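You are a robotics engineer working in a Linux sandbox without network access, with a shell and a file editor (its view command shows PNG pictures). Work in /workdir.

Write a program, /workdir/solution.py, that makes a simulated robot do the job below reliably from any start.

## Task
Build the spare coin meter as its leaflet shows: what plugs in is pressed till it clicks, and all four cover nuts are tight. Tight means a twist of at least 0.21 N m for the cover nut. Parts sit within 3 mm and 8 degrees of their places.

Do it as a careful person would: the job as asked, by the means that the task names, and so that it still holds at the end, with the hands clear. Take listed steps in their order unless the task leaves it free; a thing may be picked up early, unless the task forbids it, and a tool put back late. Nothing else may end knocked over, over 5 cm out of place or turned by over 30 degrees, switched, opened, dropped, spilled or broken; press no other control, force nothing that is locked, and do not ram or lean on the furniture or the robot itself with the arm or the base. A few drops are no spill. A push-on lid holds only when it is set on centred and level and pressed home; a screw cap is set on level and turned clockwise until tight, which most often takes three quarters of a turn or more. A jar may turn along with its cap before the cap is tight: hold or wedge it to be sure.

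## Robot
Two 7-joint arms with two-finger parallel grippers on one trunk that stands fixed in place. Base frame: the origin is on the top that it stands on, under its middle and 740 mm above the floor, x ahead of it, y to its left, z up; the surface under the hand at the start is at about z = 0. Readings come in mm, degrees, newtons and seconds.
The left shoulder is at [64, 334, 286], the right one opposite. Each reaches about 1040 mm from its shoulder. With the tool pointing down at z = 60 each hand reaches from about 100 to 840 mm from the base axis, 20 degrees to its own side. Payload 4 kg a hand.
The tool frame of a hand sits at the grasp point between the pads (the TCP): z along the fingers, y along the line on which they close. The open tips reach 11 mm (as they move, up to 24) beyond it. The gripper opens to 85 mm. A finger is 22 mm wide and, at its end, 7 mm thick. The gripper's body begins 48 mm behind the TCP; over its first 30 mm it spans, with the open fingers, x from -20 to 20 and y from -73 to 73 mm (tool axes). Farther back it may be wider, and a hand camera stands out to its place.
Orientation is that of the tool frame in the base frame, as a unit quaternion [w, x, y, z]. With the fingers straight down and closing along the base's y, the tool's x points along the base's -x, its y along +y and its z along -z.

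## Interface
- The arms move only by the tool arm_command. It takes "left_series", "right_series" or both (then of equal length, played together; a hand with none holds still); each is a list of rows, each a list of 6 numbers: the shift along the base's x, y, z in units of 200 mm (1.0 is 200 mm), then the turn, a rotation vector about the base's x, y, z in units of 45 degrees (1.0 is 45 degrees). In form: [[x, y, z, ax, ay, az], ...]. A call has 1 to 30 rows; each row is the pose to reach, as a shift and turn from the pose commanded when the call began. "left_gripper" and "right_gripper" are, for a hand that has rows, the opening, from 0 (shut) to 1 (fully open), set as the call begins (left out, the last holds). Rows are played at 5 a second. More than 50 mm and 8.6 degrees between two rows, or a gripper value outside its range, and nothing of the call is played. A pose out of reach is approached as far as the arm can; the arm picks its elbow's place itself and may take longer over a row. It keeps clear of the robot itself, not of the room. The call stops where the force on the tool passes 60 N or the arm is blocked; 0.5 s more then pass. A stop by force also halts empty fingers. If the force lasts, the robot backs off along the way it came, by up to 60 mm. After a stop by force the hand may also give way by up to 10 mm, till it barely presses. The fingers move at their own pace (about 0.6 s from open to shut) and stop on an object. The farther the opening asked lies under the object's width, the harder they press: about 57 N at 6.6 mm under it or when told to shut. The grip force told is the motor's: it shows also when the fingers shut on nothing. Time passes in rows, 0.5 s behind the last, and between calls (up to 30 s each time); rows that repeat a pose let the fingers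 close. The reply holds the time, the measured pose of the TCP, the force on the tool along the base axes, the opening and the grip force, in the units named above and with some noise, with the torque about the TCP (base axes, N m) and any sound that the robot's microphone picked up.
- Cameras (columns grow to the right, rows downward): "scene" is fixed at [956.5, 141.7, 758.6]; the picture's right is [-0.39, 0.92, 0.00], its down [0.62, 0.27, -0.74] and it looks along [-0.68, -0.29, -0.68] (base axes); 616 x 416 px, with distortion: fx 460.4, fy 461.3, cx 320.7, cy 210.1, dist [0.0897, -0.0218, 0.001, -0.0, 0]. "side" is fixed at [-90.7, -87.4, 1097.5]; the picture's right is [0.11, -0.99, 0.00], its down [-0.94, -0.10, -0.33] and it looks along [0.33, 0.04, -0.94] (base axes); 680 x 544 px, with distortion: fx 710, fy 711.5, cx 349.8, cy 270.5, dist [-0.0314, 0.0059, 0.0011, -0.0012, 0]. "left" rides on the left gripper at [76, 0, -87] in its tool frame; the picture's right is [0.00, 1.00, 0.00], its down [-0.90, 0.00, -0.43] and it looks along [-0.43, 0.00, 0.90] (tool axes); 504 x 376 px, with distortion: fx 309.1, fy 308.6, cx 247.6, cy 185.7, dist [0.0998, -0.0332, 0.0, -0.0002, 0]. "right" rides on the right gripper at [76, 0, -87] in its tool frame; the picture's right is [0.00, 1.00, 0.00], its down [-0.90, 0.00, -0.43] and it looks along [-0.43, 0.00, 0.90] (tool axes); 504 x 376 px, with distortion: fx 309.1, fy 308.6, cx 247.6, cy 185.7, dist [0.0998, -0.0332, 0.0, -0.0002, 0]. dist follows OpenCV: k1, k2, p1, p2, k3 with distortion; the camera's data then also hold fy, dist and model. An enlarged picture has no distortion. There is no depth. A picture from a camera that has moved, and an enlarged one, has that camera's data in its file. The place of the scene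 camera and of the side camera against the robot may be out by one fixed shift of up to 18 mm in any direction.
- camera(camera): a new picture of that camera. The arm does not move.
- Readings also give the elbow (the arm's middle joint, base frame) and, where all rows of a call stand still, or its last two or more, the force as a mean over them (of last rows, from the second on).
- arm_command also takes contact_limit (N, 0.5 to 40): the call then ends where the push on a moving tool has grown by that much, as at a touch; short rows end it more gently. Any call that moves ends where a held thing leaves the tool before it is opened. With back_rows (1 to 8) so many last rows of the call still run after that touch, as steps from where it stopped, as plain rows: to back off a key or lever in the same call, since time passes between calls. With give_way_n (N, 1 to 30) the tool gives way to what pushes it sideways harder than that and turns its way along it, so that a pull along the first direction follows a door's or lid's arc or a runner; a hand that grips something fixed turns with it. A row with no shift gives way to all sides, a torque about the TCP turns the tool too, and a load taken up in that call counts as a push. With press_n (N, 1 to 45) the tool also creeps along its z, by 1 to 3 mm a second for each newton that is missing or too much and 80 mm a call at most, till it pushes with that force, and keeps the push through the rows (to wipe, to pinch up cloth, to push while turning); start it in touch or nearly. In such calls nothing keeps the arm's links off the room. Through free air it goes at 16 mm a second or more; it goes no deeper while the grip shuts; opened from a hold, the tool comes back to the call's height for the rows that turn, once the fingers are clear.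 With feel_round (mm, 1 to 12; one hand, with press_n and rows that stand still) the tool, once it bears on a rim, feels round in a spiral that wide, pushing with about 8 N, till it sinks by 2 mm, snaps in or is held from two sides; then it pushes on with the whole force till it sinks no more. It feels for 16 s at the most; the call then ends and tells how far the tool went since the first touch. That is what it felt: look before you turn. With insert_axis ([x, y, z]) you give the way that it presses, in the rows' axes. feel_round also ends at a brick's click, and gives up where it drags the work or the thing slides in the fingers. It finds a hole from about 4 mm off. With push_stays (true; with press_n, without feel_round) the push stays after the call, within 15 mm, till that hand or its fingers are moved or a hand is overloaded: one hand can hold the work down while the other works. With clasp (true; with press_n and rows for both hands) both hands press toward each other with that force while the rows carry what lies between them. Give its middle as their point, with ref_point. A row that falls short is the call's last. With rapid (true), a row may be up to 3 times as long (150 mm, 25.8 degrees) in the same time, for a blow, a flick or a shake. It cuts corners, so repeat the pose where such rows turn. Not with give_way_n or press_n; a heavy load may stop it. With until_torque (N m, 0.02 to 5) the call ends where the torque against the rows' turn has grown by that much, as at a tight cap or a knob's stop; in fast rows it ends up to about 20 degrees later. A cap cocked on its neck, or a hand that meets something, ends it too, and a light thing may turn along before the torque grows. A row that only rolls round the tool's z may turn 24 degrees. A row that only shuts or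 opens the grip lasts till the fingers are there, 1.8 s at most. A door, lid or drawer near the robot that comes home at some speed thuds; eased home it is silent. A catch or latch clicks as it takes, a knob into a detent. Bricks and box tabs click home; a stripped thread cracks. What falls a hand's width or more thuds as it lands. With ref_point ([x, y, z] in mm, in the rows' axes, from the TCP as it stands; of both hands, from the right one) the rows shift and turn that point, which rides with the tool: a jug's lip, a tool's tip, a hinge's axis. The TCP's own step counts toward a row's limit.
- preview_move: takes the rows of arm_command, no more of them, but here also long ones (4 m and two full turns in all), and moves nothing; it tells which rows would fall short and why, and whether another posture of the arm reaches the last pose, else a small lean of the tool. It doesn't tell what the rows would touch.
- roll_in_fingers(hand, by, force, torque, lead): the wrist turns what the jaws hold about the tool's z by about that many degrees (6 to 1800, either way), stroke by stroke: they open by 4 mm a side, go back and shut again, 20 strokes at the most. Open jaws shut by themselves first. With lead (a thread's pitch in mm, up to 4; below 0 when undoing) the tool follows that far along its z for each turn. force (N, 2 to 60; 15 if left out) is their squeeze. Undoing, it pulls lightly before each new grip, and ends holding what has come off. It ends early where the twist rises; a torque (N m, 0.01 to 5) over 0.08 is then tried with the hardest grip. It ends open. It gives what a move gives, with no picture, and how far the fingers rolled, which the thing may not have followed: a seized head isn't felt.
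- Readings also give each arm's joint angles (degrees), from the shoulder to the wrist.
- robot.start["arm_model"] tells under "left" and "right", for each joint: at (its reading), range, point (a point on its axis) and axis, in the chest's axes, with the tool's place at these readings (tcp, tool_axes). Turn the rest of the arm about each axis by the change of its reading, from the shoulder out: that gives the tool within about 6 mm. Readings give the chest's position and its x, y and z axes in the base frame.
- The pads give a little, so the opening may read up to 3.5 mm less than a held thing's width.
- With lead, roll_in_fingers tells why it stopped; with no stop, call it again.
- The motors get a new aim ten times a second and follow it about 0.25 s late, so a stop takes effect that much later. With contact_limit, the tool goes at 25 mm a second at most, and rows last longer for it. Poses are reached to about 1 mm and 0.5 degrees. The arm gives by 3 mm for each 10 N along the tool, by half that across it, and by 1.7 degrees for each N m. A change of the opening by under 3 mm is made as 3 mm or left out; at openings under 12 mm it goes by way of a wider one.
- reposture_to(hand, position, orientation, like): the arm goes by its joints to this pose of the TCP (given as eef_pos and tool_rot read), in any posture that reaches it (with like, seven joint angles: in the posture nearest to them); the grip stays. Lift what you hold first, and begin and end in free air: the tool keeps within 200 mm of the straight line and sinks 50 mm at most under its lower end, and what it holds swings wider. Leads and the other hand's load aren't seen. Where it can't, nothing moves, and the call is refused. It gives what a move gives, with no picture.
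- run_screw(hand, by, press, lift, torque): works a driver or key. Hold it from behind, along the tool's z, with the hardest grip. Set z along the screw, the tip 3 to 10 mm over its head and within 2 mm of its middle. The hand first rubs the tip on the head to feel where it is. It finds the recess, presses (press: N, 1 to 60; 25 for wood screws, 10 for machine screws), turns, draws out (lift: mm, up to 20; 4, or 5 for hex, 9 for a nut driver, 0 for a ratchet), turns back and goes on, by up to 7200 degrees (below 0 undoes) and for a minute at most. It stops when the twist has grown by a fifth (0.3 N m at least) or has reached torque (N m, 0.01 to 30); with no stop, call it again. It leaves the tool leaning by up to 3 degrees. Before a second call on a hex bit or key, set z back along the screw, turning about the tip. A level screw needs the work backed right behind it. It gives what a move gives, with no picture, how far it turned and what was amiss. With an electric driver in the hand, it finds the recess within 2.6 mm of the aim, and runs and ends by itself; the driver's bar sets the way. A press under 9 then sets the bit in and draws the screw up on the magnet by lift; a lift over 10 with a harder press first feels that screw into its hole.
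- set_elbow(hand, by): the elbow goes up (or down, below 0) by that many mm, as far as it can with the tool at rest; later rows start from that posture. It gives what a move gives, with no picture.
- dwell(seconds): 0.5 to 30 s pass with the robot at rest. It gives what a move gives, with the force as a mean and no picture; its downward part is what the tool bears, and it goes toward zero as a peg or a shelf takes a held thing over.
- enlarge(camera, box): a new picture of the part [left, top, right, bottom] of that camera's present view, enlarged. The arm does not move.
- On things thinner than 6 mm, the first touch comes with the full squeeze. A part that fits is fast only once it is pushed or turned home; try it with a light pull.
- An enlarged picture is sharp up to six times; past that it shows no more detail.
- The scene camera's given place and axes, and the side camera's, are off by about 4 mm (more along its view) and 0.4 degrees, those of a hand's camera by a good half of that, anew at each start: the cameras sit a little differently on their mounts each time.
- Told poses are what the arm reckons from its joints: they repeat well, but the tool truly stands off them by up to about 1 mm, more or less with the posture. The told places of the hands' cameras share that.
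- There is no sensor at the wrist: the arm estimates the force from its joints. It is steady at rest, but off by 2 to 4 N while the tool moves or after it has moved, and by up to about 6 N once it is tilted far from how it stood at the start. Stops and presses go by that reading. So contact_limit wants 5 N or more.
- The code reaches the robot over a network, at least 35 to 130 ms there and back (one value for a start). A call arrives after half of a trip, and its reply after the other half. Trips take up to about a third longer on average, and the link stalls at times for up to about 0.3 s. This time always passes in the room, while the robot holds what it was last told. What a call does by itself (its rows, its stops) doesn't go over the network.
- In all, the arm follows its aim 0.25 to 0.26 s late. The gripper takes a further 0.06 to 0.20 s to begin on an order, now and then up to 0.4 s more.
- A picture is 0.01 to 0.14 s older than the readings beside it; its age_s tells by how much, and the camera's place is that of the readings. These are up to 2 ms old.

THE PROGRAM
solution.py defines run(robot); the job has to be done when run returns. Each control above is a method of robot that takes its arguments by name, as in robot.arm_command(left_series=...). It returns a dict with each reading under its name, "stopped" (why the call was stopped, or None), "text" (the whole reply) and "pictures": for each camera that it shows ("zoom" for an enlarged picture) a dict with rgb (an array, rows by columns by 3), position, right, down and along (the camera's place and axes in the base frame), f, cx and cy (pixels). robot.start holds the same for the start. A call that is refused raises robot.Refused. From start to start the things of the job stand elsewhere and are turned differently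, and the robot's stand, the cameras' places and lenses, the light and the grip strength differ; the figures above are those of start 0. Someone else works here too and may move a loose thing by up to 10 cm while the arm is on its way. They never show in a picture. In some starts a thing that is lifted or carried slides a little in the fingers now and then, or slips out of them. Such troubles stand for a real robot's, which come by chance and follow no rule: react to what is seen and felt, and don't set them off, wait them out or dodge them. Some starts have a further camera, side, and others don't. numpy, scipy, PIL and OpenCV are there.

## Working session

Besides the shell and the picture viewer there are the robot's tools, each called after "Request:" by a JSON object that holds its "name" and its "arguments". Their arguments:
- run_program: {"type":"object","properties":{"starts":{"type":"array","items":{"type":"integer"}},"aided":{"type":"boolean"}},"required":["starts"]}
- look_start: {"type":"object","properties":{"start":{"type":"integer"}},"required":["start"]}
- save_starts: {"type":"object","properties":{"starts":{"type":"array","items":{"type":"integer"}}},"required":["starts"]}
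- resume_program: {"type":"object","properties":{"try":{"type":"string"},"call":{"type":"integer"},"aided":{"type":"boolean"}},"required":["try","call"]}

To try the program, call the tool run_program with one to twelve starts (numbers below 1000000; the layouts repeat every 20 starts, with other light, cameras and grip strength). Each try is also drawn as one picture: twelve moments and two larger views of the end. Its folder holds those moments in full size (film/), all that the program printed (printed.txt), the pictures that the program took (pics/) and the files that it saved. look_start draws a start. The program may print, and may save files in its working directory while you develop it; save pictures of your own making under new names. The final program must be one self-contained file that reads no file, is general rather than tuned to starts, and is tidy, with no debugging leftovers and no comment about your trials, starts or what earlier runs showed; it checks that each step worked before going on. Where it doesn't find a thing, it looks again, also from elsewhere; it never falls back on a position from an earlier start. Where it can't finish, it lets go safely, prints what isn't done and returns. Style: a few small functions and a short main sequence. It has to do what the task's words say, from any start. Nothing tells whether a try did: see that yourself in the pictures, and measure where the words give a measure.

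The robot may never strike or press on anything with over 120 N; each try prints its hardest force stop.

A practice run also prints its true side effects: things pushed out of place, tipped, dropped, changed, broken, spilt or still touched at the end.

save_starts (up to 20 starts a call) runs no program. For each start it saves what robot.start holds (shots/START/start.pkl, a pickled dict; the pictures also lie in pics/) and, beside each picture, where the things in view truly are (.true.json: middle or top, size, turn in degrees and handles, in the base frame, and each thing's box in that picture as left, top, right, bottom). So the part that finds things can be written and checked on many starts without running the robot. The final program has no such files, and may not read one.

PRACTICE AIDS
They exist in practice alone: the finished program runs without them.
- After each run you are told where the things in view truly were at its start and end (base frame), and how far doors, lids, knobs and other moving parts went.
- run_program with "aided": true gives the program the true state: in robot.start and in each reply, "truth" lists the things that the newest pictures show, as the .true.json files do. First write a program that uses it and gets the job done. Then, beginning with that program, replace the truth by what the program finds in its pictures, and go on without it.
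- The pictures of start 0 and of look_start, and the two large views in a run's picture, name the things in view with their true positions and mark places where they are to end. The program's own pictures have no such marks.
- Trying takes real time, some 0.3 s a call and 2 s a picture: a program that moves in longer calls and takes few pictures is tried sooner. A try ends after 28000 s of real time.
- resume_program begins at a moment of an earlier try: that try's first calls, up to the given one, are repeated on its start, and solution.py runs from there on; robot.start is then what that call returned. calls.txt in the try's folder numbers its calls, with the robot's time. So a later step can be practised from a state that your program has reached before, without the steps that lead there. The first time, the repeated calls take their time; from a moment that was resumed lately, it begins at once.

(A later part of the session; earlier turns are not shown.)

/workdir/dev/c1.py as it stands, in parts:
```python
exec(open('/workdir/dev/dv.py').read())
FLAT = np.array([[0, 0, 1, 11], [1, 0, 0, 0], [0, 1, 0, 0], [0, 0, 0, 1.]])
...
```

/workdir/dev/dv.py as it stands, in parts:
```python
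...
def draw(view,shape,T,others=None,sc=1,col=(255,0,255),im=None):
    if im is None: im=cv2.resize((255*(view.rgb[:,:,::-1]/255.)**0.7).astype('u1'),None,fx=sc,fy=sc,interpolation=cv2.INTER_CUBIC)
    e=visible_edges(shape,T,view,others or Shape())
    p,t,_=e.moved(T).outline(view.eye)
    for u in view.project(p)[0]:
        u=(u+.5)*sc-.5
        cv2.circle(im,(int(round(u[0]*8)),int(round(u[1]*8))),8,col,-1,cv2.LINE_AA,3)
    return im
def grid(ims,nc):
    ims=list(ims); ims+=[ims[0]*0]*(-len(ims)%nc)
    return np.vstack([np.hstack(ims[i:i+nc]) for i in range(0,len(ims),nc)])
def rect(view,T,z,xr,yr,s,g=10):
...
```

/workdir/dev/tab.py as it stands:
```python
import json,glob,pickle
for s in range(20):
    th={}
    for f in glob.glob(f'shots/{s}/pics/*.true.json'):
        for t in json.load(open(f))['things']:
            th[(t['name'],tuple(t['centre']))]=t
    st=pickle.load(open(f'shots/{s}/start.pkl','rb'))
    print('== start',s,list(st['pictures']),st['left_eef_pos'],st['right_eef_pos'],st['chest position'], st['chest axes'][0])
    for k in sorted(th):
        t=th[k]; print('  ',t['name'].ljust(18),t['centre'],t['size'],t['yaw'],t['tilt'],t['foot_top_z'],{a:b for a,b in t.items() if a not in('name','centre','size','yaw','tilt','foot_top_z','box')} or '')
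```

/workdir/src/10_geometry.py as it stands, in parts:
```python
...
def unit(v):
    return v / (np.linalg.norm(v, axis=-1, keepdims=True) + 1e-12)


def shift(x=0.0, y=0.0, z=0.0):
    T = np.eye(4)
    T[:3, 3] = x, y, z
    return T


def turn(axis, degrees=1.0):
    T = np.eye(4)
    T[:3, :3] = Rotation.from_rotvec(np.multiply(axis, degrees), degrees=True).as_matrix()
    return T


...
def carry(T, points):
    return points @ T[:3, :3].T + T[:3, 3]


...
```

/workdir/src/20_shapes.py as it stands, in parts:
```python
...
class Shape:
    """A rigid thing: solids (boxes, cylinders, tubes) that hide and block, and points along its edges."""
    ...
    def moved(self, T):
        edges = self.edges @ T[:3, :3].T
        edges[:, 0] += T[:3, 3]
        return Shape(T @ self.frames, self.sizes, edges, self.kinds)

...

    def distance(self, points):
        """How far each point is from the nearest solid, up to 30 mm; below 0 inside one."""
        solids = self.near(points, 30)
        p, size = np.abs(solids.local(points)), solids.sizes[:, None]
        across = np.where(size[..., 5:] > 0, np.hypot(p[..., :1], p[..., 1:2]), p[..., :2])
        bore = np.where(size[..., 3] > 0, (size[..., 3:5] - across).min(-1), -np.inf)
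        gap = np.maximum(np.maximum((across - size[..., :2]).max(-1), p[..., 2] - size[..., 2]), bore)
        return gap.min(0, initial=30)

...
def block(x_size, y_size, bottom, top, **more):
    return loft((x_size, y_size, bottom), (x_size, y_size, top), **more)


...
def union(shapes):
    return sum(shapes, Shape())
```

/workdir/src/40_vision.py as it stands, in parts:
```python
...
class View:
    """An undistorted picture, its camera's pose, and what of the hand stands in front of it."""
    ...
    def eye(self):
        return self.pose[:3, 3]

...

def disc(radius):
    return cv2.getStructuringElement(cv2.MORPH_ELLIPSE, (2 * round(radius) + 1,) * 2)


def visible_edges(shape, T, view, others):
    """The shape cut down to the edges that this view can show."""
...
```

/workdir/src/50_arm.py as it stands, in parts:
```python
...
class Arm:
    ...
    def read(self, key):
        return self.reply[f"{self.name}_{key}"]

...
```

```bash
cd /workdir && head -1 runs/015_start23/printed.txt | tr '}' '\n' | sed -n 2p; python3 dev/tab.py | head -80
```

```text
, {'name': 'cover nut', 'centre': [281.0, 63.0, 61.0], 'size': [28.0, 27.0, 14.0], 'yaw': 137.0, 'tilt': 0, 'foot_top_z': [54.0, 68.0]
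== start 0 ['scene', 'right', 'left', 'side'] [376.5, -16.8, 256.5] [443.8, -557.4, 336.1] [-0.1, -0.0, 285.7] [1.0, 0.0, 0.0]
   circuit board      [411.0, -228.0, 43.0] [150.0, 100.0, 51.0] -90.0 0 [17.0, 68.0] 
   coin chute         [362.0, -335.0, 28.0] [40.0, 24.0, 38.0] 13.0 0 [9.0, 47.0] 
   coin mouthpiece    [155.0, -347.0, 16.0] [48.0, 22.0, 17.0] -36.0 30 [-4.0, 37.0] 
   coin sensor        [376.0, -372.0, 17.0] [28.0, 16.0, 28.0] 1.0 90 [9.0, 25.0] 
   cover nut          [-4.0, 250.0, 7.0] [28.0, 27.0, 14.0] -128.0 0 [0.0, 14.0] 
   cover nut          [72.0, 230.0, 7.0] [28.0, 27.0, 14.0] 3.0 0 [0.0, 14.0] 
   cover nut          [183.0, 216.0, 16.0] [28.0, 27.0, 14.0] -137.0 0 [9.0, 23.0] 
   cover nut          [208.0, 154.0, 16.0] [28.0, 27.0, 14.0] -136.0 0 [9.0, 23.0] 
   display module     [218.0, -399.0, 20.0] [52.0, 22.0, 30.0] -170.0 90 [9.0, 31.0] 
   meter cover        [353.0, 260.0, 32.0] [200.0, 220.0, 22.0] -90.0 0 [21.0, 43.0] 
   meter fuse         [253.0, -129.0, 9.0] [18.0, 18.0, 27.0] 72.0 90 [-3.0, 21.0] 
   relay              [239.0, -198.0, 21.0] [24.0, 30.0, 30.0] -23.0 90 [9.0, 33.0] 
   spare meter case   [308.0, 1.0, 34.0] [200.0, 220.0, 67.0] -89.0 0 [0.0, 67.0] 
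   start button cap   [112.0, -196.0, 8.0] [24.0, 24.0, 15.0] -55.0 0 [0.0, 15.0] 
   timer module       [486.0, -339.0, 14.0] [32.0, 22.0, 30.0] -104.0 58 [-3.0, 31.0] 
   token box          [312.0, -208.0, 29.0] [110.0, 40.0, 40.0] -90.0 0 [9.0, 49.0] 
== start 1 ['scene', 'right', 'left', 'side'] [444.4, 118.3, 262.1] [409.6, -208.5, 357.6] [-0.1, -0.0, 285.9] [1.0, 0.0004, 0.0]
   circuit board      [399.0, -126.0, 43.0] [150.0, 100.0, 51.0] -90.0 0 [17.0, 68.0] 
   coin chute         [417.0, -260.0, 28.0] [40.0, 24.0, 38.0] -94.0 0 [9.0, 47.0] 
   coin mouthpiece    [173.0, -167.0, 18.0] [48.0, 22.0, 17.0] 83.0 0 [9.0, 26.0] 
   coin sensor        [300.0, -212.0, 23.0] [28.0, 16.0, 28.0] -90.0 0 [9.0, 38.0] 
   cover nut          [39.0, 411.0, 7.0] [28.0, 27.0, 14.0] 64.0 0 [0.0, 14.0] 
   cover nut          [193.0, 270.0, 16.0] [28.0, 27.0, 14.0] -90.0 0 [9.0, 23.0] 
   cover nut          [208.0, 384.0, 16.0] [28.0, 27.0, 14.0] -103.0 0 [9.0, 23.0] 
   cover nut          [212.0, 320.0, 16.0] [28.0, 27.0, 14.0] 177.0 0 [9.0, 23.0] 
   display module     [161.0, -277.0, 20.0] [52.0, 22.0, 30.0] -136.0 90 [9.0, 31.0] 
   meter cover        [353.0, 360.0, 32.0] [200.0, 220.0, 22.0] -90.0 0 [21.0, 43.0] 
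   meter fuse         [345.0, -262.0, 18.0] [18.0, 18.0, 27.0] -46.0 90 [9.0, 27.0] 
   relay              [235.0, -73.0, 24.0] [24.0, 30.0, 30.0] -90.0 0 [9.0, 39.0] 
   spare meter case   [315.0, 107.0, 34.0] [200.0, 220.0, 67.0] -92.0 0 [0.0, 67.0] 
   start button cap   [115.0, -110.0, 8.0] [24.0, 24.0, 15.0] 69.0 0 [0.0, 15.0] 
   timer module       [235.0, -143.0, 24.0] [32.0, 22.0, 30.0] -90.0 0 [9.0, 39.0] 
   token box          [300.0, -106.0, 29.0] [110.0, 40.0, 40.0] -90.0 0 [9.0, 49.0] 
== start 2 ['scene', 'right', 'left', 'side'] [452.1, 82.9, 280.2] [493.5, -228.9, 314.4] [0.1, 0.1, 285.8] [1.0, 0.0004, 0.0]
   circuit board      [461.0, -178.0, 43.0] [150.0, 100.0, 51.0] -90.0 0 [17.0, 68.0] 
   coin chute         [530.0, -290.0, 25.0] [40.0, 24.0, 38.0] 42.0 22 [-1.0, 52.0] 
   coin mouthpiece    [263.0, -258.0, 18.0] [48.0, 22.0, 17.0] 151.0 0 [9.0, 26.0] 
   coin sensor        [285.0, -146.0, 17.0] [28.0, 16.0, 28.0] -90.0 90 [9.0, 25.0] 
   cover nut          [117.0, 426.0, 7.0] [28.0, 27.0, 14.0] -140.0 0 [0.0, 14.0] 
   cover nut          [214.0, 285.0, 16.0] [28.0, 27.0, 14.0] 90.0 0 [9.0, 23.0] 
   cover nut          [294.0, 463.0, 7.0] [28.0, 27.0, 14.0] 35.0 0 [0.0, 14.0] 
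   cover nut          [301.0, 180.0, 9.0] [28.0, 27.0, 14.0] 170.0 18 [-3.0, 21.0] 
   display module     [191.0, -334.0, 16.0] [52.0, 22.0, 30.0] -126.0 90 [0.0, 32.0] 
   meter cover        [403.0, 310.0, 32.0] [200.0, 220.0, 22.0] -90.0 0 [21.0, 43.0] 
   meter fuse         [480.0, -73.0, 9.0] [18.0, 18.0, 27.0] -83.0 90 [0.0, 18.0] 
   relay              [290.0, -205.0, 21.0] [24.0, 30.0, 30.0] 78.0 90 [9.0, 33.0] 
   spare meter case   [335.0, 50.0, 34.0] [200.0, 220.0, 67.0] -90.0 0 [0.0, 67.0] 
   start button cap   [153.0, -138.0, 8.0] [24.0, 24.0, 15.0] 33.0 0 [0.0, 15.0] 
   timer module       [279.0, -64.0, 15.0] [32.0, 22.0, 30.0] -177.0 180 [0.0, 30.0] 
   token box          [362.0, -158.0, 29.0] [110.0, 40.0, 40.0] -90.0 0 [9.0, 49.0] 
== start 3 ['scene', 'right', 'left', 'side'] [540.8, 260.9, 250.5] [435.9, -144.6, 300.4] [0.1, 0.1, 285.7] [1.0, 0.0004, 0.0]
   circuit board      [461.0, -78.0, 43.0] [150.0, 100.0, 51.0] -90.0 0 [17.0, 68.0] 
   coin chute         [553.0, -205.0, 12.0] [40.0, 24.0, 38.0] -53.0 90 [0.0, 24.0] 
   coin mouthpiece    [214.0, -228.0, 18.0] [48.0, 22.0, 17.0] 99.0 0 [9.0, 26.0] 
   coin sensor        [468.0, -192.0, 17.0] [28.0, 16.0, 28.0] 24.0 90 [9.0, 25.0] 
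   cover nut          [110.0, 402.0, 7.0] [28.0, 27.0, 14.0] 14.0 0 [0.0, 14.0] 
   cover nut          [201.0, 331.0, 11.0] [28.0, 27.0, 14.0] 39.0 39 [-7.0, 28.0] 
   cover nut          [232.0, 390.0, 16.0] [28.0, 27.0, 14.0] -172.0 0 [9.0, 23.0] 
   cover nut          [285.0, 558.0, 7.0] [28.0, 27.0, 14.0] 123.0 0 [0.0, 14.0] 
   display module     [299.0, -155.0, 20.0] [52.0, 22.0, 30.0] -86.0 90 [9.0, 31.0] 
   meter cover        [403.0, 410.0, 32.0] [200.0, 220.0, 22.0] -90.0 0 [21.0, 43.0] 
   meter fuse         [365.0, -220.0, 23.0] [18.0, 18.0, 27.0] -90.0 0 [9.0, 36.0] 
   relay              [297.0, -25.0, 24.0] [24.0, 30.0, 30.0] -90.0 0 [9.0, 39.0] 
   spare meter case   [382.0, 146.0, 34.0] [200.0, 220.0, 67.0] -93.0 0 [0.0, 67.0] 
   start button cap   [182.0, -136.0, 8.0] [24.0, 24.0, 15.0] 47.0 0 [0.0, 15.0] 
   timer module       [297.0, -95.0, 24.0] [32.0, 22.0, 30.0] -90.0 0 [9.0, 39.0] 
   token box          [362.0, -58.0, 29.0] [110.0, 40.0, 40.0] -90.0 0 [9.0, 49.0] 
== start 4 ['scene', 'right', 'left', 'side'] [376.4, -5.0, 271.7] [410.9, -473.7, 344.1] [-0.2, 0.1, 285.6] [1.0, 0.0004, 0.0]
   circuit board      [461.0, -278.0, 43.0] [150.0, 100.0, 51.0] -90.0 0 [17.0, 68.0] 
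   coin chute         [435.0, -415.0, 28.0] [40.0, 24.0, 38.0] 93.0 0 [9.0, 47.0] 
   coin mouthpiece    [231.0, -321.0, 18.0] [48.0, 22.0, 17.0] -54.0 0 [9.0, 26.0] 
   coin sensor        [486.0, -383.0, 17.0] [28.0, 16.0, 28.0] 38.0 90 [9.0, 25.0] 
   cover nut          [114.0, 187.0, 7.0] [28.0, 27.0, 14.0] -126.0 0 [0.0, 14.0] 
   cover nut          [197.0, 303.0, 9.0] [28.0, 27.0, 14.0] 140.0 15 [-3.0, 20.0] 
   cover nut          [212.0, 168.0, 16.0] [28.0, 27.0, 14.0] -27.0 0 [9.0, 23.0] 
   cover nut          [390.0, 75.0, 7.0] [28.0, 27.0, 14.0] 23.0 0 [0.0, 14.0] 
   display module     [285.0, -351.0, 20.0] [52.0, 22.0, 30.0] 83.0 90 [9.0, 31.0] 
   meter cover        [403.0, 210.0, 32.0] [200.0, 220.0, 22.0] -90.0 0 [21.0, 43.0] 
   meter fuse         [479.0, -159.0, 9.0] [18.0, 18.0, 27.0] 38.0 90 [0.0, 18.0] Traceback (most recent call last):
  File "/workdir/dev/tab.py", line 10, in <module>
    t=th[k]; print('  ',t['name'].ljust(18),t['centre'],t['size'],t['yaw'],t['tilt'],t['foot_top_z'],{a:b for a,b in t.items() if a not in('name','centre','size','yaw','tilt','foot_top_z','box')} or '')
             ~~~~~^^^^^^^^^^^^^^^^^^^^^^^^^^^^^^^^^^^^^^^^^^^^^^^^^^^^^^^^^^^^^^^^^^^^^^^^^^^^^^^^^^^^^^^^^^^^^^^^^^^^^^^^^^^^^^^^^^^^^^^^^^^^^^^^^^^^^^^^^^^^^^^^^^^^^^^^^^^^^^^^^^^^^^^^^^^^^^^^^^^^^^^^
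BrokenPipeError: [Errno 32] Broken pipe
```

```bash
cd /workdir
ls shots/0 shots/0/pics; python3 -c "
import cv2,numpy as np,glob
ims=[]
for s in (0,4,7,12):
    a=cv2.imread(glob.glob(f'shots/{s}/pics/*scene.png')[0]); 
    ims.append(cv2.resize(a,(770,520),interpolation=cv2.INTER_CUBIC))
cv2.imwrite('dev/m.png',np.vstack([np.hstack(ims[:2]),np.hstack(ims[2:])]))
"
```

```text
shots/0:
pics
start.pkl

shots/0/pics:
000_left.json
000_left.png
000_left.true.json
000_right.json
000_right.png
000_right.true.json
000_scene.json
000_scene.png
000_scene.true.json
000_side.json
000_side.png
000_side.true.json
```

View /workdir/dev/m.png

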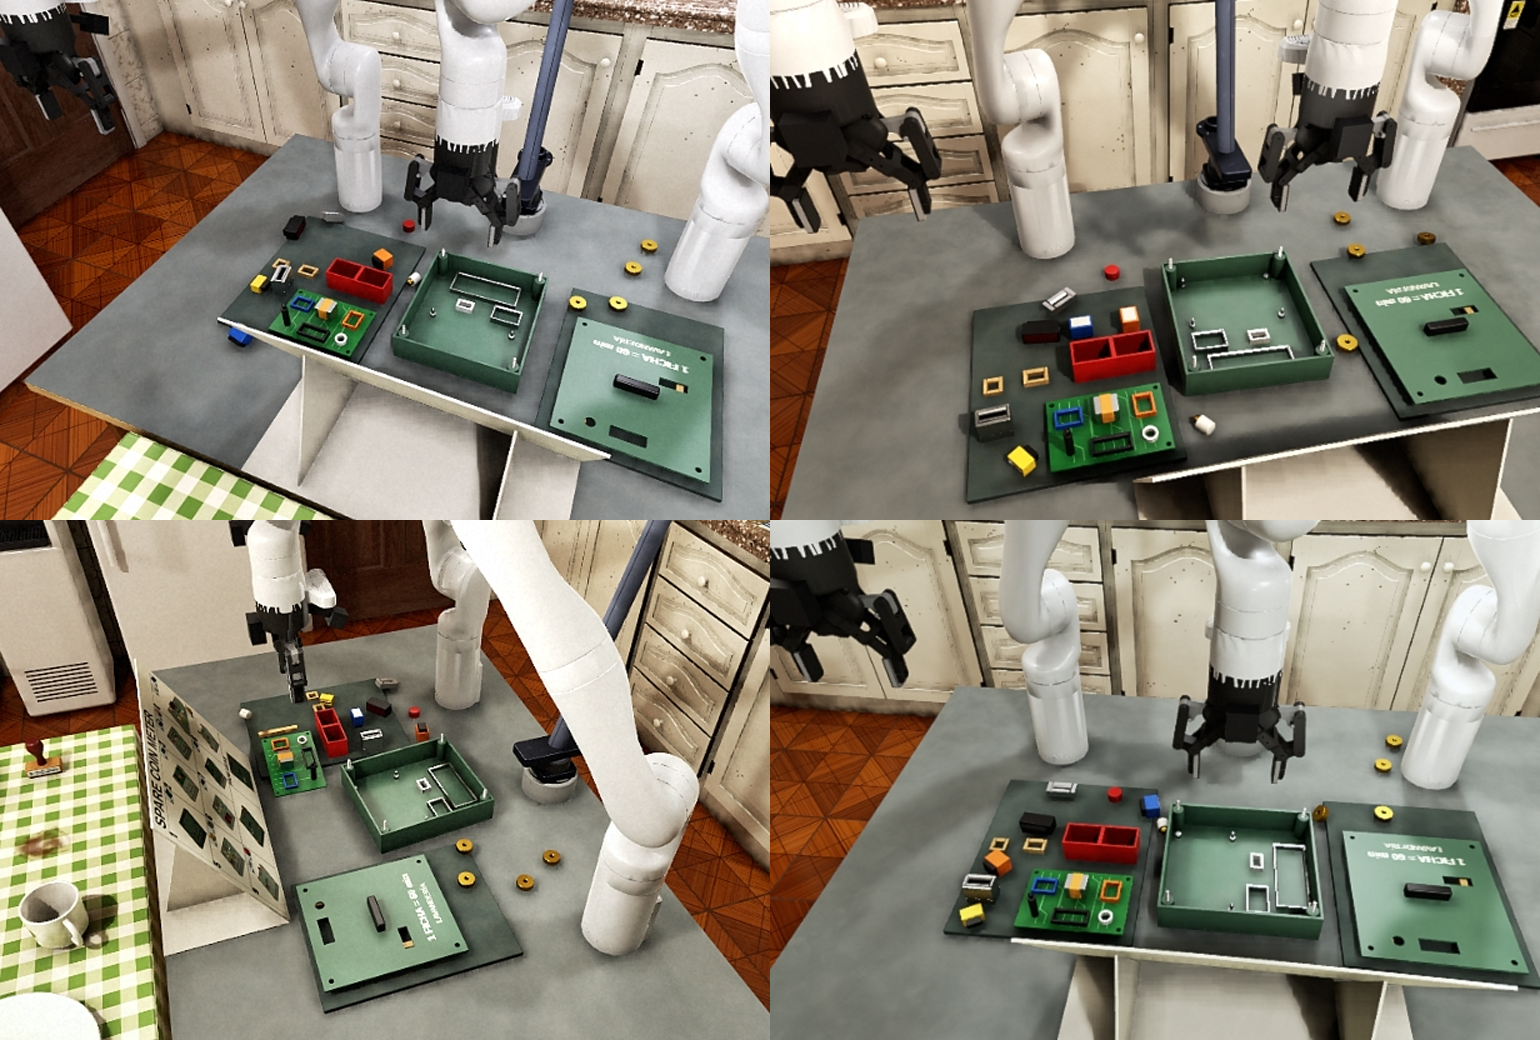

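```bash
cd /workdir && python3 - <<'E'
import re
s=open('src/20_shapes.py').read()
s=s.replace('''    def distance(self, points):''','''    def skin(self):
        """Points all over the solids."""
        found = []
        for frame, size in zip(self.frames, self.sizes):
            axes = [np.linspace(-1, 1, int(np.clip(half / 1.5, 2, 11)) + 1) for half in size[:3]]
            p = np.stack(np.meshgrid(*axes), -1).reshape(-1, 3)
            p = p[np.abs(p).max(1) == 1]
            if size[5]:
                p[:, :2] = unit(p[:, :2]) * np.abs(p[:, :2]).max(1, keepdims=True)
            found.append(carry(frame, p * size[:3]))
        return np.concatenate(found)

    def distance(self, points):''')
s+='''class Relief:
    """How high things stand at each millimetre of the table, with a margin round them."""
    CORNER = np.array([-400, -900])

    def __init__(self, shape, margin):
        heights = np.zeros((1800, 1500), np.float32)
        square = np.array([(1, 1), (-1, 1), (-1, -1), (1, -1)])
        circle = np.array([turn(Z, a)[:2, 0] for a in range(0, 360, 15)])
        patches = []
        for frame, size in zip(shape.frames, shape.sizes):
            halves = [size[:2], size[3:5]][:1 + (size[3] > 0 and frame[2, 2] > 0.99)]
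            rings = [carry(frame, np.array([(*p, z) for p in (circle if size[5] else square) * half for z in (-size[2], size[2])]))
                     for half in halves]
            patches.append((rings[0][:, 2].max(), [cv2.convexHull(self.cells(ring)) for ring in rings]))
        for top, outlines in sorted(patches, key=lambda patch: patch[0]):
            cv2.fillPoly(heights, outlines, top)
        self.heights = cv2.dilate(heights, disc(margin) if margin < 8 else np.ones((2 * margin + 1,) * 2))

    def cells(self, points):
        return np.clip(np.rint(points[:, :2] - self.CORNER), 0, (1499, 1799)).astype(np.int32)

    def under(self, points):
        return self.heights[tuple(self.cells(points).T[::-1])]

    def gap(self, points):
        """How far these points could sink before one of them touches."""
        return (points[:, 2] - self.under(points)).min()


def disc(radius):
    return cv2.getStructuringElement(cv2.MORPH_ELLIPSE, (2 * round(radius) + 1,) * 2)


'''
open('src/20_shapes.py','w').write(s)
s=open('src/40_vision.py').read()
s=s.replace('''def disc(radius):
    return cv2.getStructuringElement(cv2.MORPH_ELLIPSE, (2 * round(radius) + 1,) * 2)


''','')
open('src/40_vision.py','w').write(s)
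E
tail -c 300 src/10_geometry.py | cat -A | tail -5; cat dev/e_data.py; python3 - <<'E'
import pickle
s=pickle.load(open('/workdir/shots/0/start.pkl','rb'))
print(s.keys()); print(s['text'][:100]); print({k:(v if k!='rgb' else v.shape) for k,v in s['pictures']['scene'].items()})
import pprint; pprint.pprint(s['arm_model'],width=200)
E
```

```text
$
$
def mismatch(A, B):$
    """Distance and angle between two poses."""$
    return np.linalg.norm(A[:3, 3] - B[:3, 3]), np.linalg.norm(rotation_vector(inverse(A) @ B))$
import pickle, time
def run(robot):
    t0 = time.time()
    L, R = Arm(robot, 'left'), Arm(robot, 'right')
    out = {'truth': list(robot.start['truth'])}
    def snap(arm, key, *a):
        v = arm.picture(*a)
        out.setdefault(key, []).append(dict(rgb=v.rgb, f=v.f, cx=v.centre[0], cy=v.centre[1], right=v.told[:3,0], down=v.told[:3,1], along=v.told[:3,2], position=v.told[:3,3], tool=arm.tool, width=arm.read('width'), hand=arm.name))
    def go(arm, T):
        s = arm.play(arm.route(T) + [T])
        d, g = mismatch(arm.tool, T)
        if s or d > 3 or g > 1.5: print('short', arm.name, s, round(d), round(g), arm.posture(T).round(), arm.read('joint angles'))
    def survey(arm):
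        for bearing, radius in ((-50, 420), (-20, 400), (10, 380), (55, 200), (0, 170), (-60, 200), (-125, 170)):
            target = arm.shoulder * (1, 1, 0) + radius * turn(Z, bearing * arm.side)[:3, 0]
            T = arm.viewpoint(target, 0, 0 if radius > 300 else 25, 400)
            go(arm, T)
            snap(arm, 'survey' + arm.name)
        go(arm, arm.pose(0, 330, 250))
        for side in (-1, 1): snap(arm, 'finger' + arm.name, carry(arm.tool, np.array([0, side * 46, -5.])), 50)
    def parts(arm, names):
        for t in out['truth']:
            if t['name'] not in names: continue
            P = np.array(t['centre']); n = 0
            for az, off in ((-100, 28), (0, 35), (100, 28), (50, 42), (-50, 42), (0, 48)):
                for dist in range(220, 330, 20):
                    T = arm.viewpoint(P, az, off, dist)
                    if T[2, 3] > 110 and arm.reaches(T):
                        go(arm, T); snap(arm, (t['name'], *t['centre']), P, 150 if t['name'] == 'token box' else 90); n += 1
                        break
                if n == 3: break
            T = arm.tool
            go(arm, shift(z=40) @ T)
    go(L, L.pose(60, 330, 300))
    survey(R)
    parts(R, ('coin chute', 'token box', 'relay', 'timer module', 'display module', 'meter fuse', 'coin sensor', 'start button cap', 'coin mouthpiece'))
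    go(R, R.pose(-60, 330, 300))
    survey(L)
    parts(L, ('cover nut',))
    pickle.dump(out, open('data.pkl', 'wb'))
    print('real', time.time() - t0)
dict_keys(['stopped', 'text', 'time_s', 'left_eef_pos', 'left_tool_rot', 'left_contact_force', 'left_moment', 'left_width', 'left_grasp_force', 'left_joint angles', 'left_elbow', 'right_eef_pos', 'right_tool_rot', 'right_contact_force', 'right_moment', 'right_width', 'right_grasp_force', 'right_joint angles', 'right_elbow', 'chest position', 'chest axes', 'pictures', 'arm_model'])
time_s: 0.0
left_eef_pos: [376.5, -16.8, 256.5]
left_tool_rot: [0.0, -0.002, 1.0, 0.0]
left_contact_
{'position': array([956.5, 141.7, 758.6]), 'right': array([-0.3924,  0.9198,  0.    ]), 'down': array([ 0.6219,  0.2653, -0.7368]), 'along': array([-0.6777, -0.2891, -0.6761]), 'f': 460.4, 'cx': 320.7, 'cy': 210.1, 'fy': 461.3, 'dist': array([ 0.0897, -0.0218,  0.001 , -0.    ,  0.    ]), 'model': 'radial', 'age_s': 0.042, 'rgb': (416, 616, 3)}
{'left': {'at': [45.17, 24.35, -3.48, 84.89, 1.57, 70.81, 130.99],
          'axis': [[0.0, 0.0, -1.0], [0.7092, 0.705, 0.0], [0.2907, -0.2924, 0.911], [0.7469, 0.6645, -0.025], [0.6216, -0.711, -0.3288], [0.7531, 0.658, 0.0009], [0.0006, 0.0007, -1.0]],
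          'point': [[60.0, 330.0, -128.3], [63.8, 333.8, 0.0], [129.5, 276.8, 191.7], [185.9, 211.0, 383.5], [310.7, 58.6, 315.1], [376.4, -16.9, 280.3], [376.4, -16.9, 112.9]],
          'range': [[-175.0, 175.0], [-126.0, 126.0], [-175.0, 175.0], [2.0, 145.0], [-175.0, 175.0], [-117.0, 117.0], [-175.0, 175.0]],
          'slides': [False, False, False, False, False, False, False],
          'tcp': [376.5, -16.8, -29.2],
          'tool_axes': [[-1.0, -0.0027, -0.0006], [-0.0027, 1.0, 0.0007], [0.0006, 0.0007, -1.0]]},
 'right': {'at': [-3.12, 20.89, 41.29, 79.69, -13.67, 84.41, -136.19],
           'axis': [[0.0, 0.0, 1.0], [0.0545, 0.9985, 0.0], [-0.356, 0.0194, -0.9343], [0.6566, 0.7166, -0.2353], [-0.718, 0.6894, 0.0963], [0.6926, 0.7213, -0.0001], [-0.0008, 0.0008, 1.0]],
           'point': [[60.0, -330.0, -128.3], [59.7, -335.4, 0.0], [134.3, -345.8, 196.6], [213.3, -345.3, 391.6], [367.2, -484.5, 370.1], [443.4, -557.4, 359.9], [443.6, -557.4, 192.4]],
           'range': [[-175.0, 175.0], [-126.0, 126.0], [-175.0, 175.0], [2.0, 145.0], [-175.0, 175.0], [-117.0, 117.0], [-175.0, 175.0]],
           'slides': [False, False, False, False, False, False, False],
           'tcp': [443.7, -557.5, 50.4],
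           'tool_axes': [[-1.0, 0.0005, -0.0008], [0.0005, 1.0, -0.0008], [0.0008, -0.0008, -1.0]]}}
```

```bash
cd /workdir && printf '\n\n' >> src/10_geometry.py && head -c 200 src/20_shapes.py | cat -A | head -4; cat > dev/k1.py <<'E'
exec(open('/workdir/dev/dv.py').read())
import json
def fixed(p):
    K=np.array([[p['f'],0,p['cx']],[0,p['fy'],p['cy']],[0,0,1]]); K2=K.copy(); K2[1,1]=p['f']
    q=dict(p); q['rgb']=cv2.undistort(p['rgb'],K,p['dist'],None,K2)
    return View(q,np.eye(4),Shape())
ims=[]
for s in range(20):
    st=pickle.load(open(f'/workdir/shots/{s}/start.pkl','rb'))
    if 'side' not in st['pictures']: continue
    if len(ims)==6: break
    v=fixed(st['pictures']['side'])
    im=rect(v,np.eye(4),9,(-50,800),(-520,600),0.6,50)
    cv2.putText(im,str(s),(40,40),0,1,(255,0,0),2); ims.append(im)
cv2.imwrite('/workdir/dev/m.png',grid(ims,3))
E
python3 dev/k1.py
```

```text
$
$
# ---------------------------------------------------------------- shapes$
$
```

View /workdir/dev/m.png

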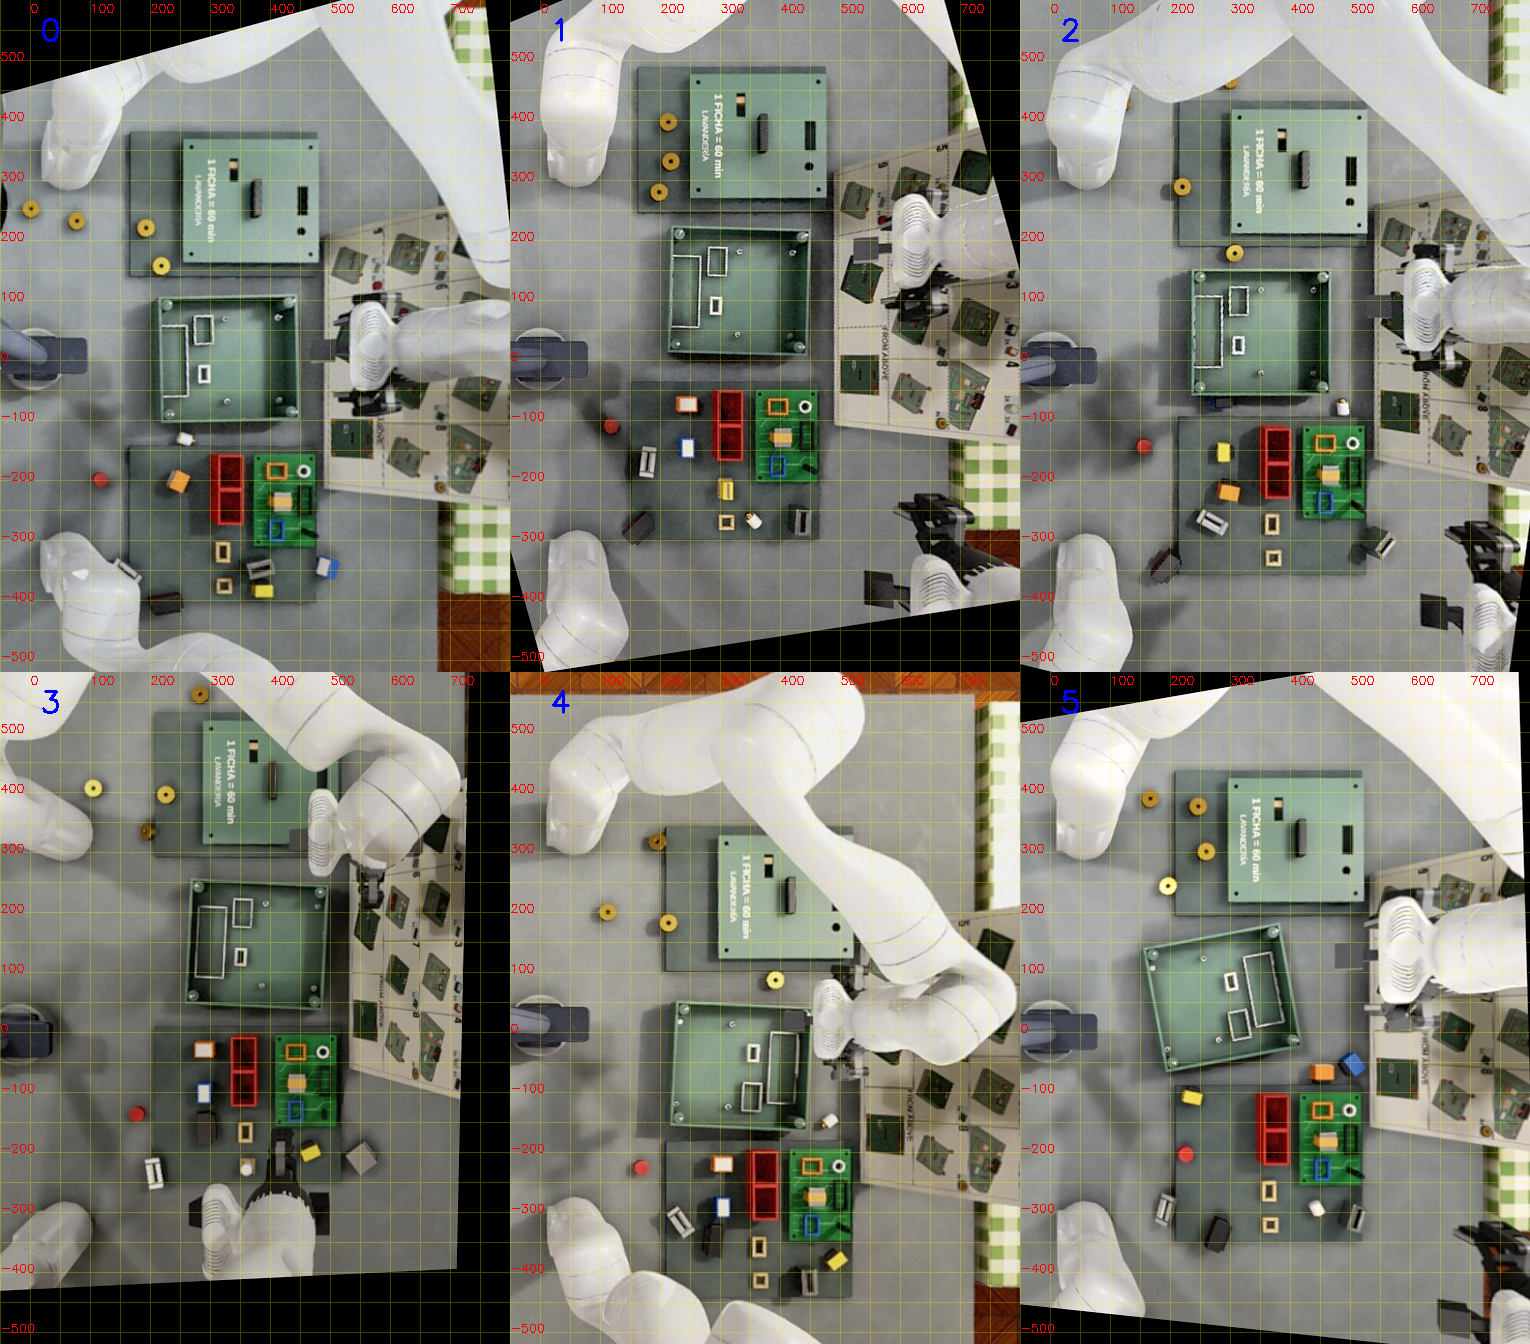

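```bash
cd /workdir && ls runs/010_start2 runs/009_start2; cat dev/showdata.py; cat > dev/k2.py <<'E'
exec(open('/workdir/dev/dv.py').read())
d=pickle.load(open('/workdir/runs/010_start2/data.pkl','rb'))
print(d.keys())
ims=[p['rgb'][:,:,::-1] for k in ('surveyright','surveyleft') for p in d[k]]
cv2.imwrite('/workdir/dev/m.png',cv2.resize(grid(ims,4),None,fx=.8,fy=.8,interpolation=cv2.INTER_AREA))
E
python3 dev/k2.py
```

```text
runs/009_start2:
calls.txt
film
film.png
geo.pkl
pics
printed.txt
solution.py

runs/010_start2:
calls.txt
data.pkl
film
film.png
pics
printed.txt
solution.py
exec(open('/workdir/dev/dv.py').read())
d=pickle.load(open(sys.argv[1]+'/data.pkl','rb'))
ims=[]
for k in sys.argv[3:]:
    for kk in d:
        if kk==k or (isinstance(kk,tuple) and kk[0].endswith(k)):
            ims+=[p['rgb'][:,:,::-1] for p in d[kk]]
cv2.imwrite('dev/m.png',grid(ims,int(sys.argv[2])))
dict_keys(['truth', 'surveyright', 'fingerright', ('coin chute', 530.0, -290.0, 25.0), ('token box', 362.0, -158.0, 29.0), ('relay', 290.0, -205.0, 21.0), ('timer module', 279.0, -64.0, 15.0), ('display module', 191.0, -334.0, 16.0), ('meter fuse', 480.0, -73.0, 9.0), ('coin sensor', 285.0, -146.0, 17.0), ('start button cap', 153.0, -138.0, 8.0), ('coin mouthpiece', 263.0, -258.0, 18.0), 'surveyleft', 'fingerleft', ('cover nut', 294.0, 463.0, 7.0), ('cover nut', 117.0, 426.0, 7.0), ('cover nut', 214.0, 285.0, 16.0), ('cover nut', 301.0, 180.0, 9.0)])
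```

View /workdir/dev/m.png

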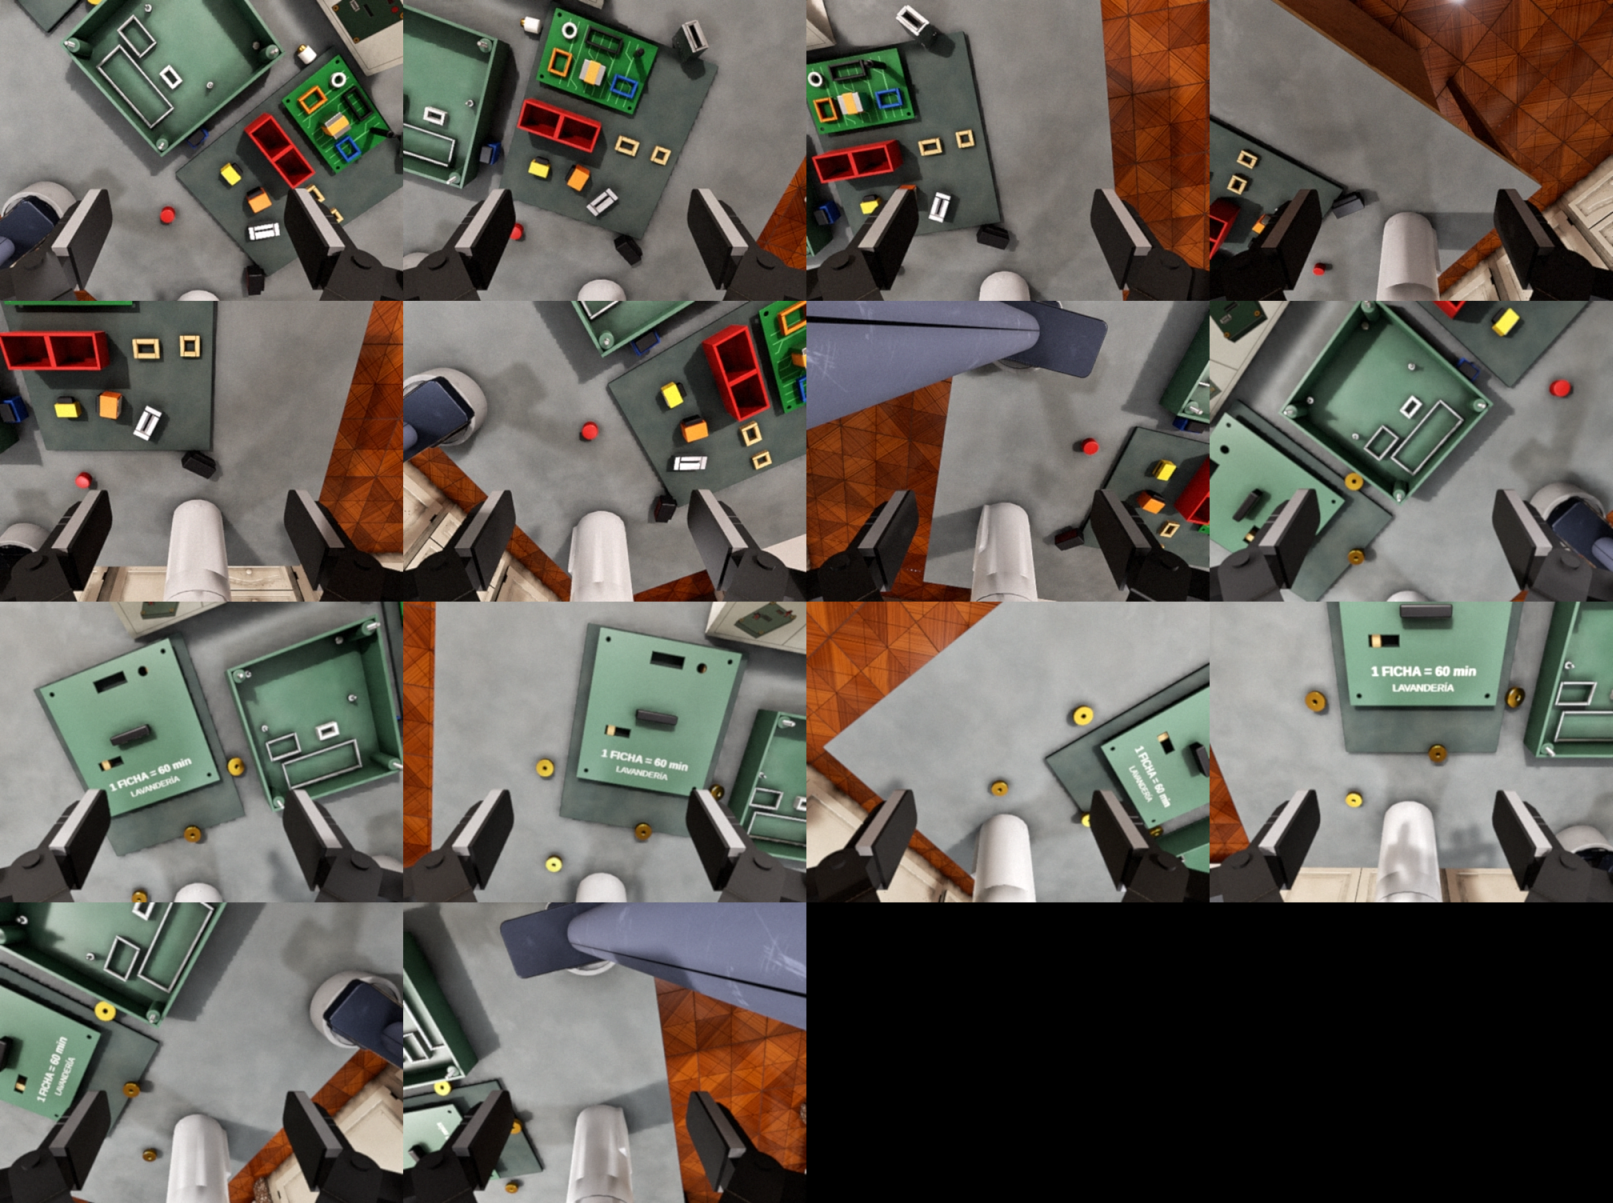

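```bash
cd /workdir && cat dev/bundle.py | head -70; cat >> dev/dv.py <<'E'
def fixed(p):
    K=np.array([[p['f'],0,p['cx']],[0,p['fy'],p['cy']],[0,0,1]]); K2=K.copy(); K2[1,1]=p['f']
    q=dict(p); q['rgb']=cv2.undistort(p['rgb'],K,p['dist'],None,K2)
    return View(q,np.eye(4),Shape())
E
cat > dev/k3.py <<'E'
exec(open('/workdir/dev/dv.py').read())
def bench(fx=137,y0=-262,w=420,L=300,tilt=62):
    leaf=block(L,w,-3,0,step=8).moved(shift(fx,y0,0)@turn(Y,-tilt)@shift(L/2))
    return union([block(313,240,0,9,x=-33.5,step=8),block(313,260,0,9,x=-35,y=-535,step=8),leaf])
ims=[]
for s,c in ((7,None),(4,None),(0,None)):
    st=pickle.load(open(f'/workdir/shots/{s}/start.pkl','rb'))
    import json
    tr=json.load(open(f'/workdir/shots/{s}/pics/000_scene.true.json'))
    tr=tr if isinstance(tr,list) else tr['things']
    c=[t for t in tr if t['name']=='meter cover'][0]['centre']
    for cam in ('scene','side'):
        if cam in st['pictures']:
            v=fixed(st['pictures'][cam])
            ims.append(cv2.resize(draw(v,bench(),shift(c[0],c[1],0)),(616,416)))
cv2.imwrite('/workdir/dev/m.png',grid(ims,2))
E
python3 dev/k3.py
```

```text
exec(open('/workdir/dev/dv.py').read())
from types import SimpleNamespace as NS
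import functools
loft=functools.lru_cache(5000)(loft)
def bundle(items, P, free, mounts, reaches=(4,4,3,2,2,1.5,1,1,.7,.7), free_mount=False, vs=0.5):
    """items: list of dict(fn, T, views, mount key, stiff(6))"""
    P=dict(P); free=list(free); P0=dict(P)
    mk=sorted(mounts)
    nv=sum(len(it['views']) for it in items)
    n=len(free)+6*len(items)+6*len(mk)+3*nv
    prior=np.zeros(n); prior[:len(free)]=0.02
    o=len(free)
    for it in items: prior[o:o+6]=it.get('stiff',0); o+=6
    for k in mk: prior[o:o+6]=[30]*3+[.3]*3 if free_mount else 1e7; o+=6
    prior[o:]=10/vs**2
    x=np.zeros(n)
    for reach in reaches:
        cache={}
        H=np.diag(prior+0.05); g=-prior*x; vi=0; stats=[]
        for ii,it in enumerate(items):
            fn=it['fn']
            if fn not in cache:
                s0=fn(NS(**P)); ds=[]
                for k in free:
                    for eps in (1e-3,-1e-3):
                        s1=fn(NS(**{**P,k:P[k]+eps}))
                        if len(s1.edges)==len(s0.edges): ds.append((s1.edges[:,0]-s0.edges[:,0])/eps); break
                    else: ds.append(s0.edges[:,0]*0)
                cache[fn]=s0,np.array(ds).reshape(len(free),len(s0.edges),3)
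            s0,ds=cache[fn]; T=it['T']; ws=[]
            for v in it['views']:
                ov=len(free)+6*len(items)+6*len(mk)+3*vi; vi+=1
                v.pose=shift(*x[ov:ov+3])@v.told@mounts[it['m']]
                pl=s0.moved(T); p,t,keep=pl.outline(v.eye)
                ok=v.sees(p,pl+it.get('others',Shape()))&(angle(t,p-v.eye)%165>15); keep[keep]=ok
                if not keep.any(): continue
                e=Shape(edges=s0.edges[keep],kinds=s0.kinds[keep])
                J,off,w=edge_equations(e,T,v,reach); ws.append(w)
                A=np.zeros((len(w),n))
                A[:,:len(free)]=np.einsum('knj,nj->nk',ds[:,keep],J[:,3:]@T[:3,:3])
                A[:,len(free)+6*ii:len(free)+6*ii+6]=J
                om=len(free)+6*len(items)+6*mk.index(it['m'])
                ae=J[:,:3]+np.cross(T[:3,3]-v.eye,J[:,3:])*np.pi/180
                A[:,om:om+6]=np.hstack([-ae@v.pose[:3,:3],-J[:,3:]@v.pose[:3,:3]])
                A[:,ov:ov+3]=-J[:,3:]
                H+=(A.T*w)@A; g+=A.T@(w*off)
            it['score']=np.concatenate(ws).mean(); it['shape']=s0
        d=np.linalg.solve(H,g); x+=d
        for i,k in enumerate(free): P[k]+=d[i]
        o=len(free)
        for it in items: it['T']=nudge(it['T'],d[o:o+6]); o+=6
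        for k in mk: mounts[k]=mounts[k]@nudge(np.eye(4),d[o:o+6]); o+=6
    sd=np.sqrt(np.diag(np.linalg.inv(H)))*0.3
    print(', '.join(f'{k}={P[k]:.2f}'+('?' if sd[i]>0.15 else '') for i,k in enumerate(free)))
    for it in items: print(it['fn'].__name__,it['T'][:3,3],rotation_vector(it['T']),round(it['score'],2))
    if free_mount:
        for k in mk: print(k,mounts[k][:3,3],rotation_vector(mounts[k]))
    print('view shifts rms',x[o:].reshape(-1,3).std(0))
    return P
O={s:pickle.load(open(f'/workdir/runs/009_start{s}/geo.pkl','rb')) for s in (2,3)}
def V(s,k): return [View(p,np.eye(4),Shape()) for p in O[s].get(k,[])]
def TR(s,name):
    t=[t for t in O[s]['truth'] if t['name']==name][0]; return t
def frame(a,b,w,z0,z1,**k): return loft((a,b,z0),(a,b,z1),(a-2*w,b-2*w,z1),(a-2*w,b-2*w,z0),**k)
```

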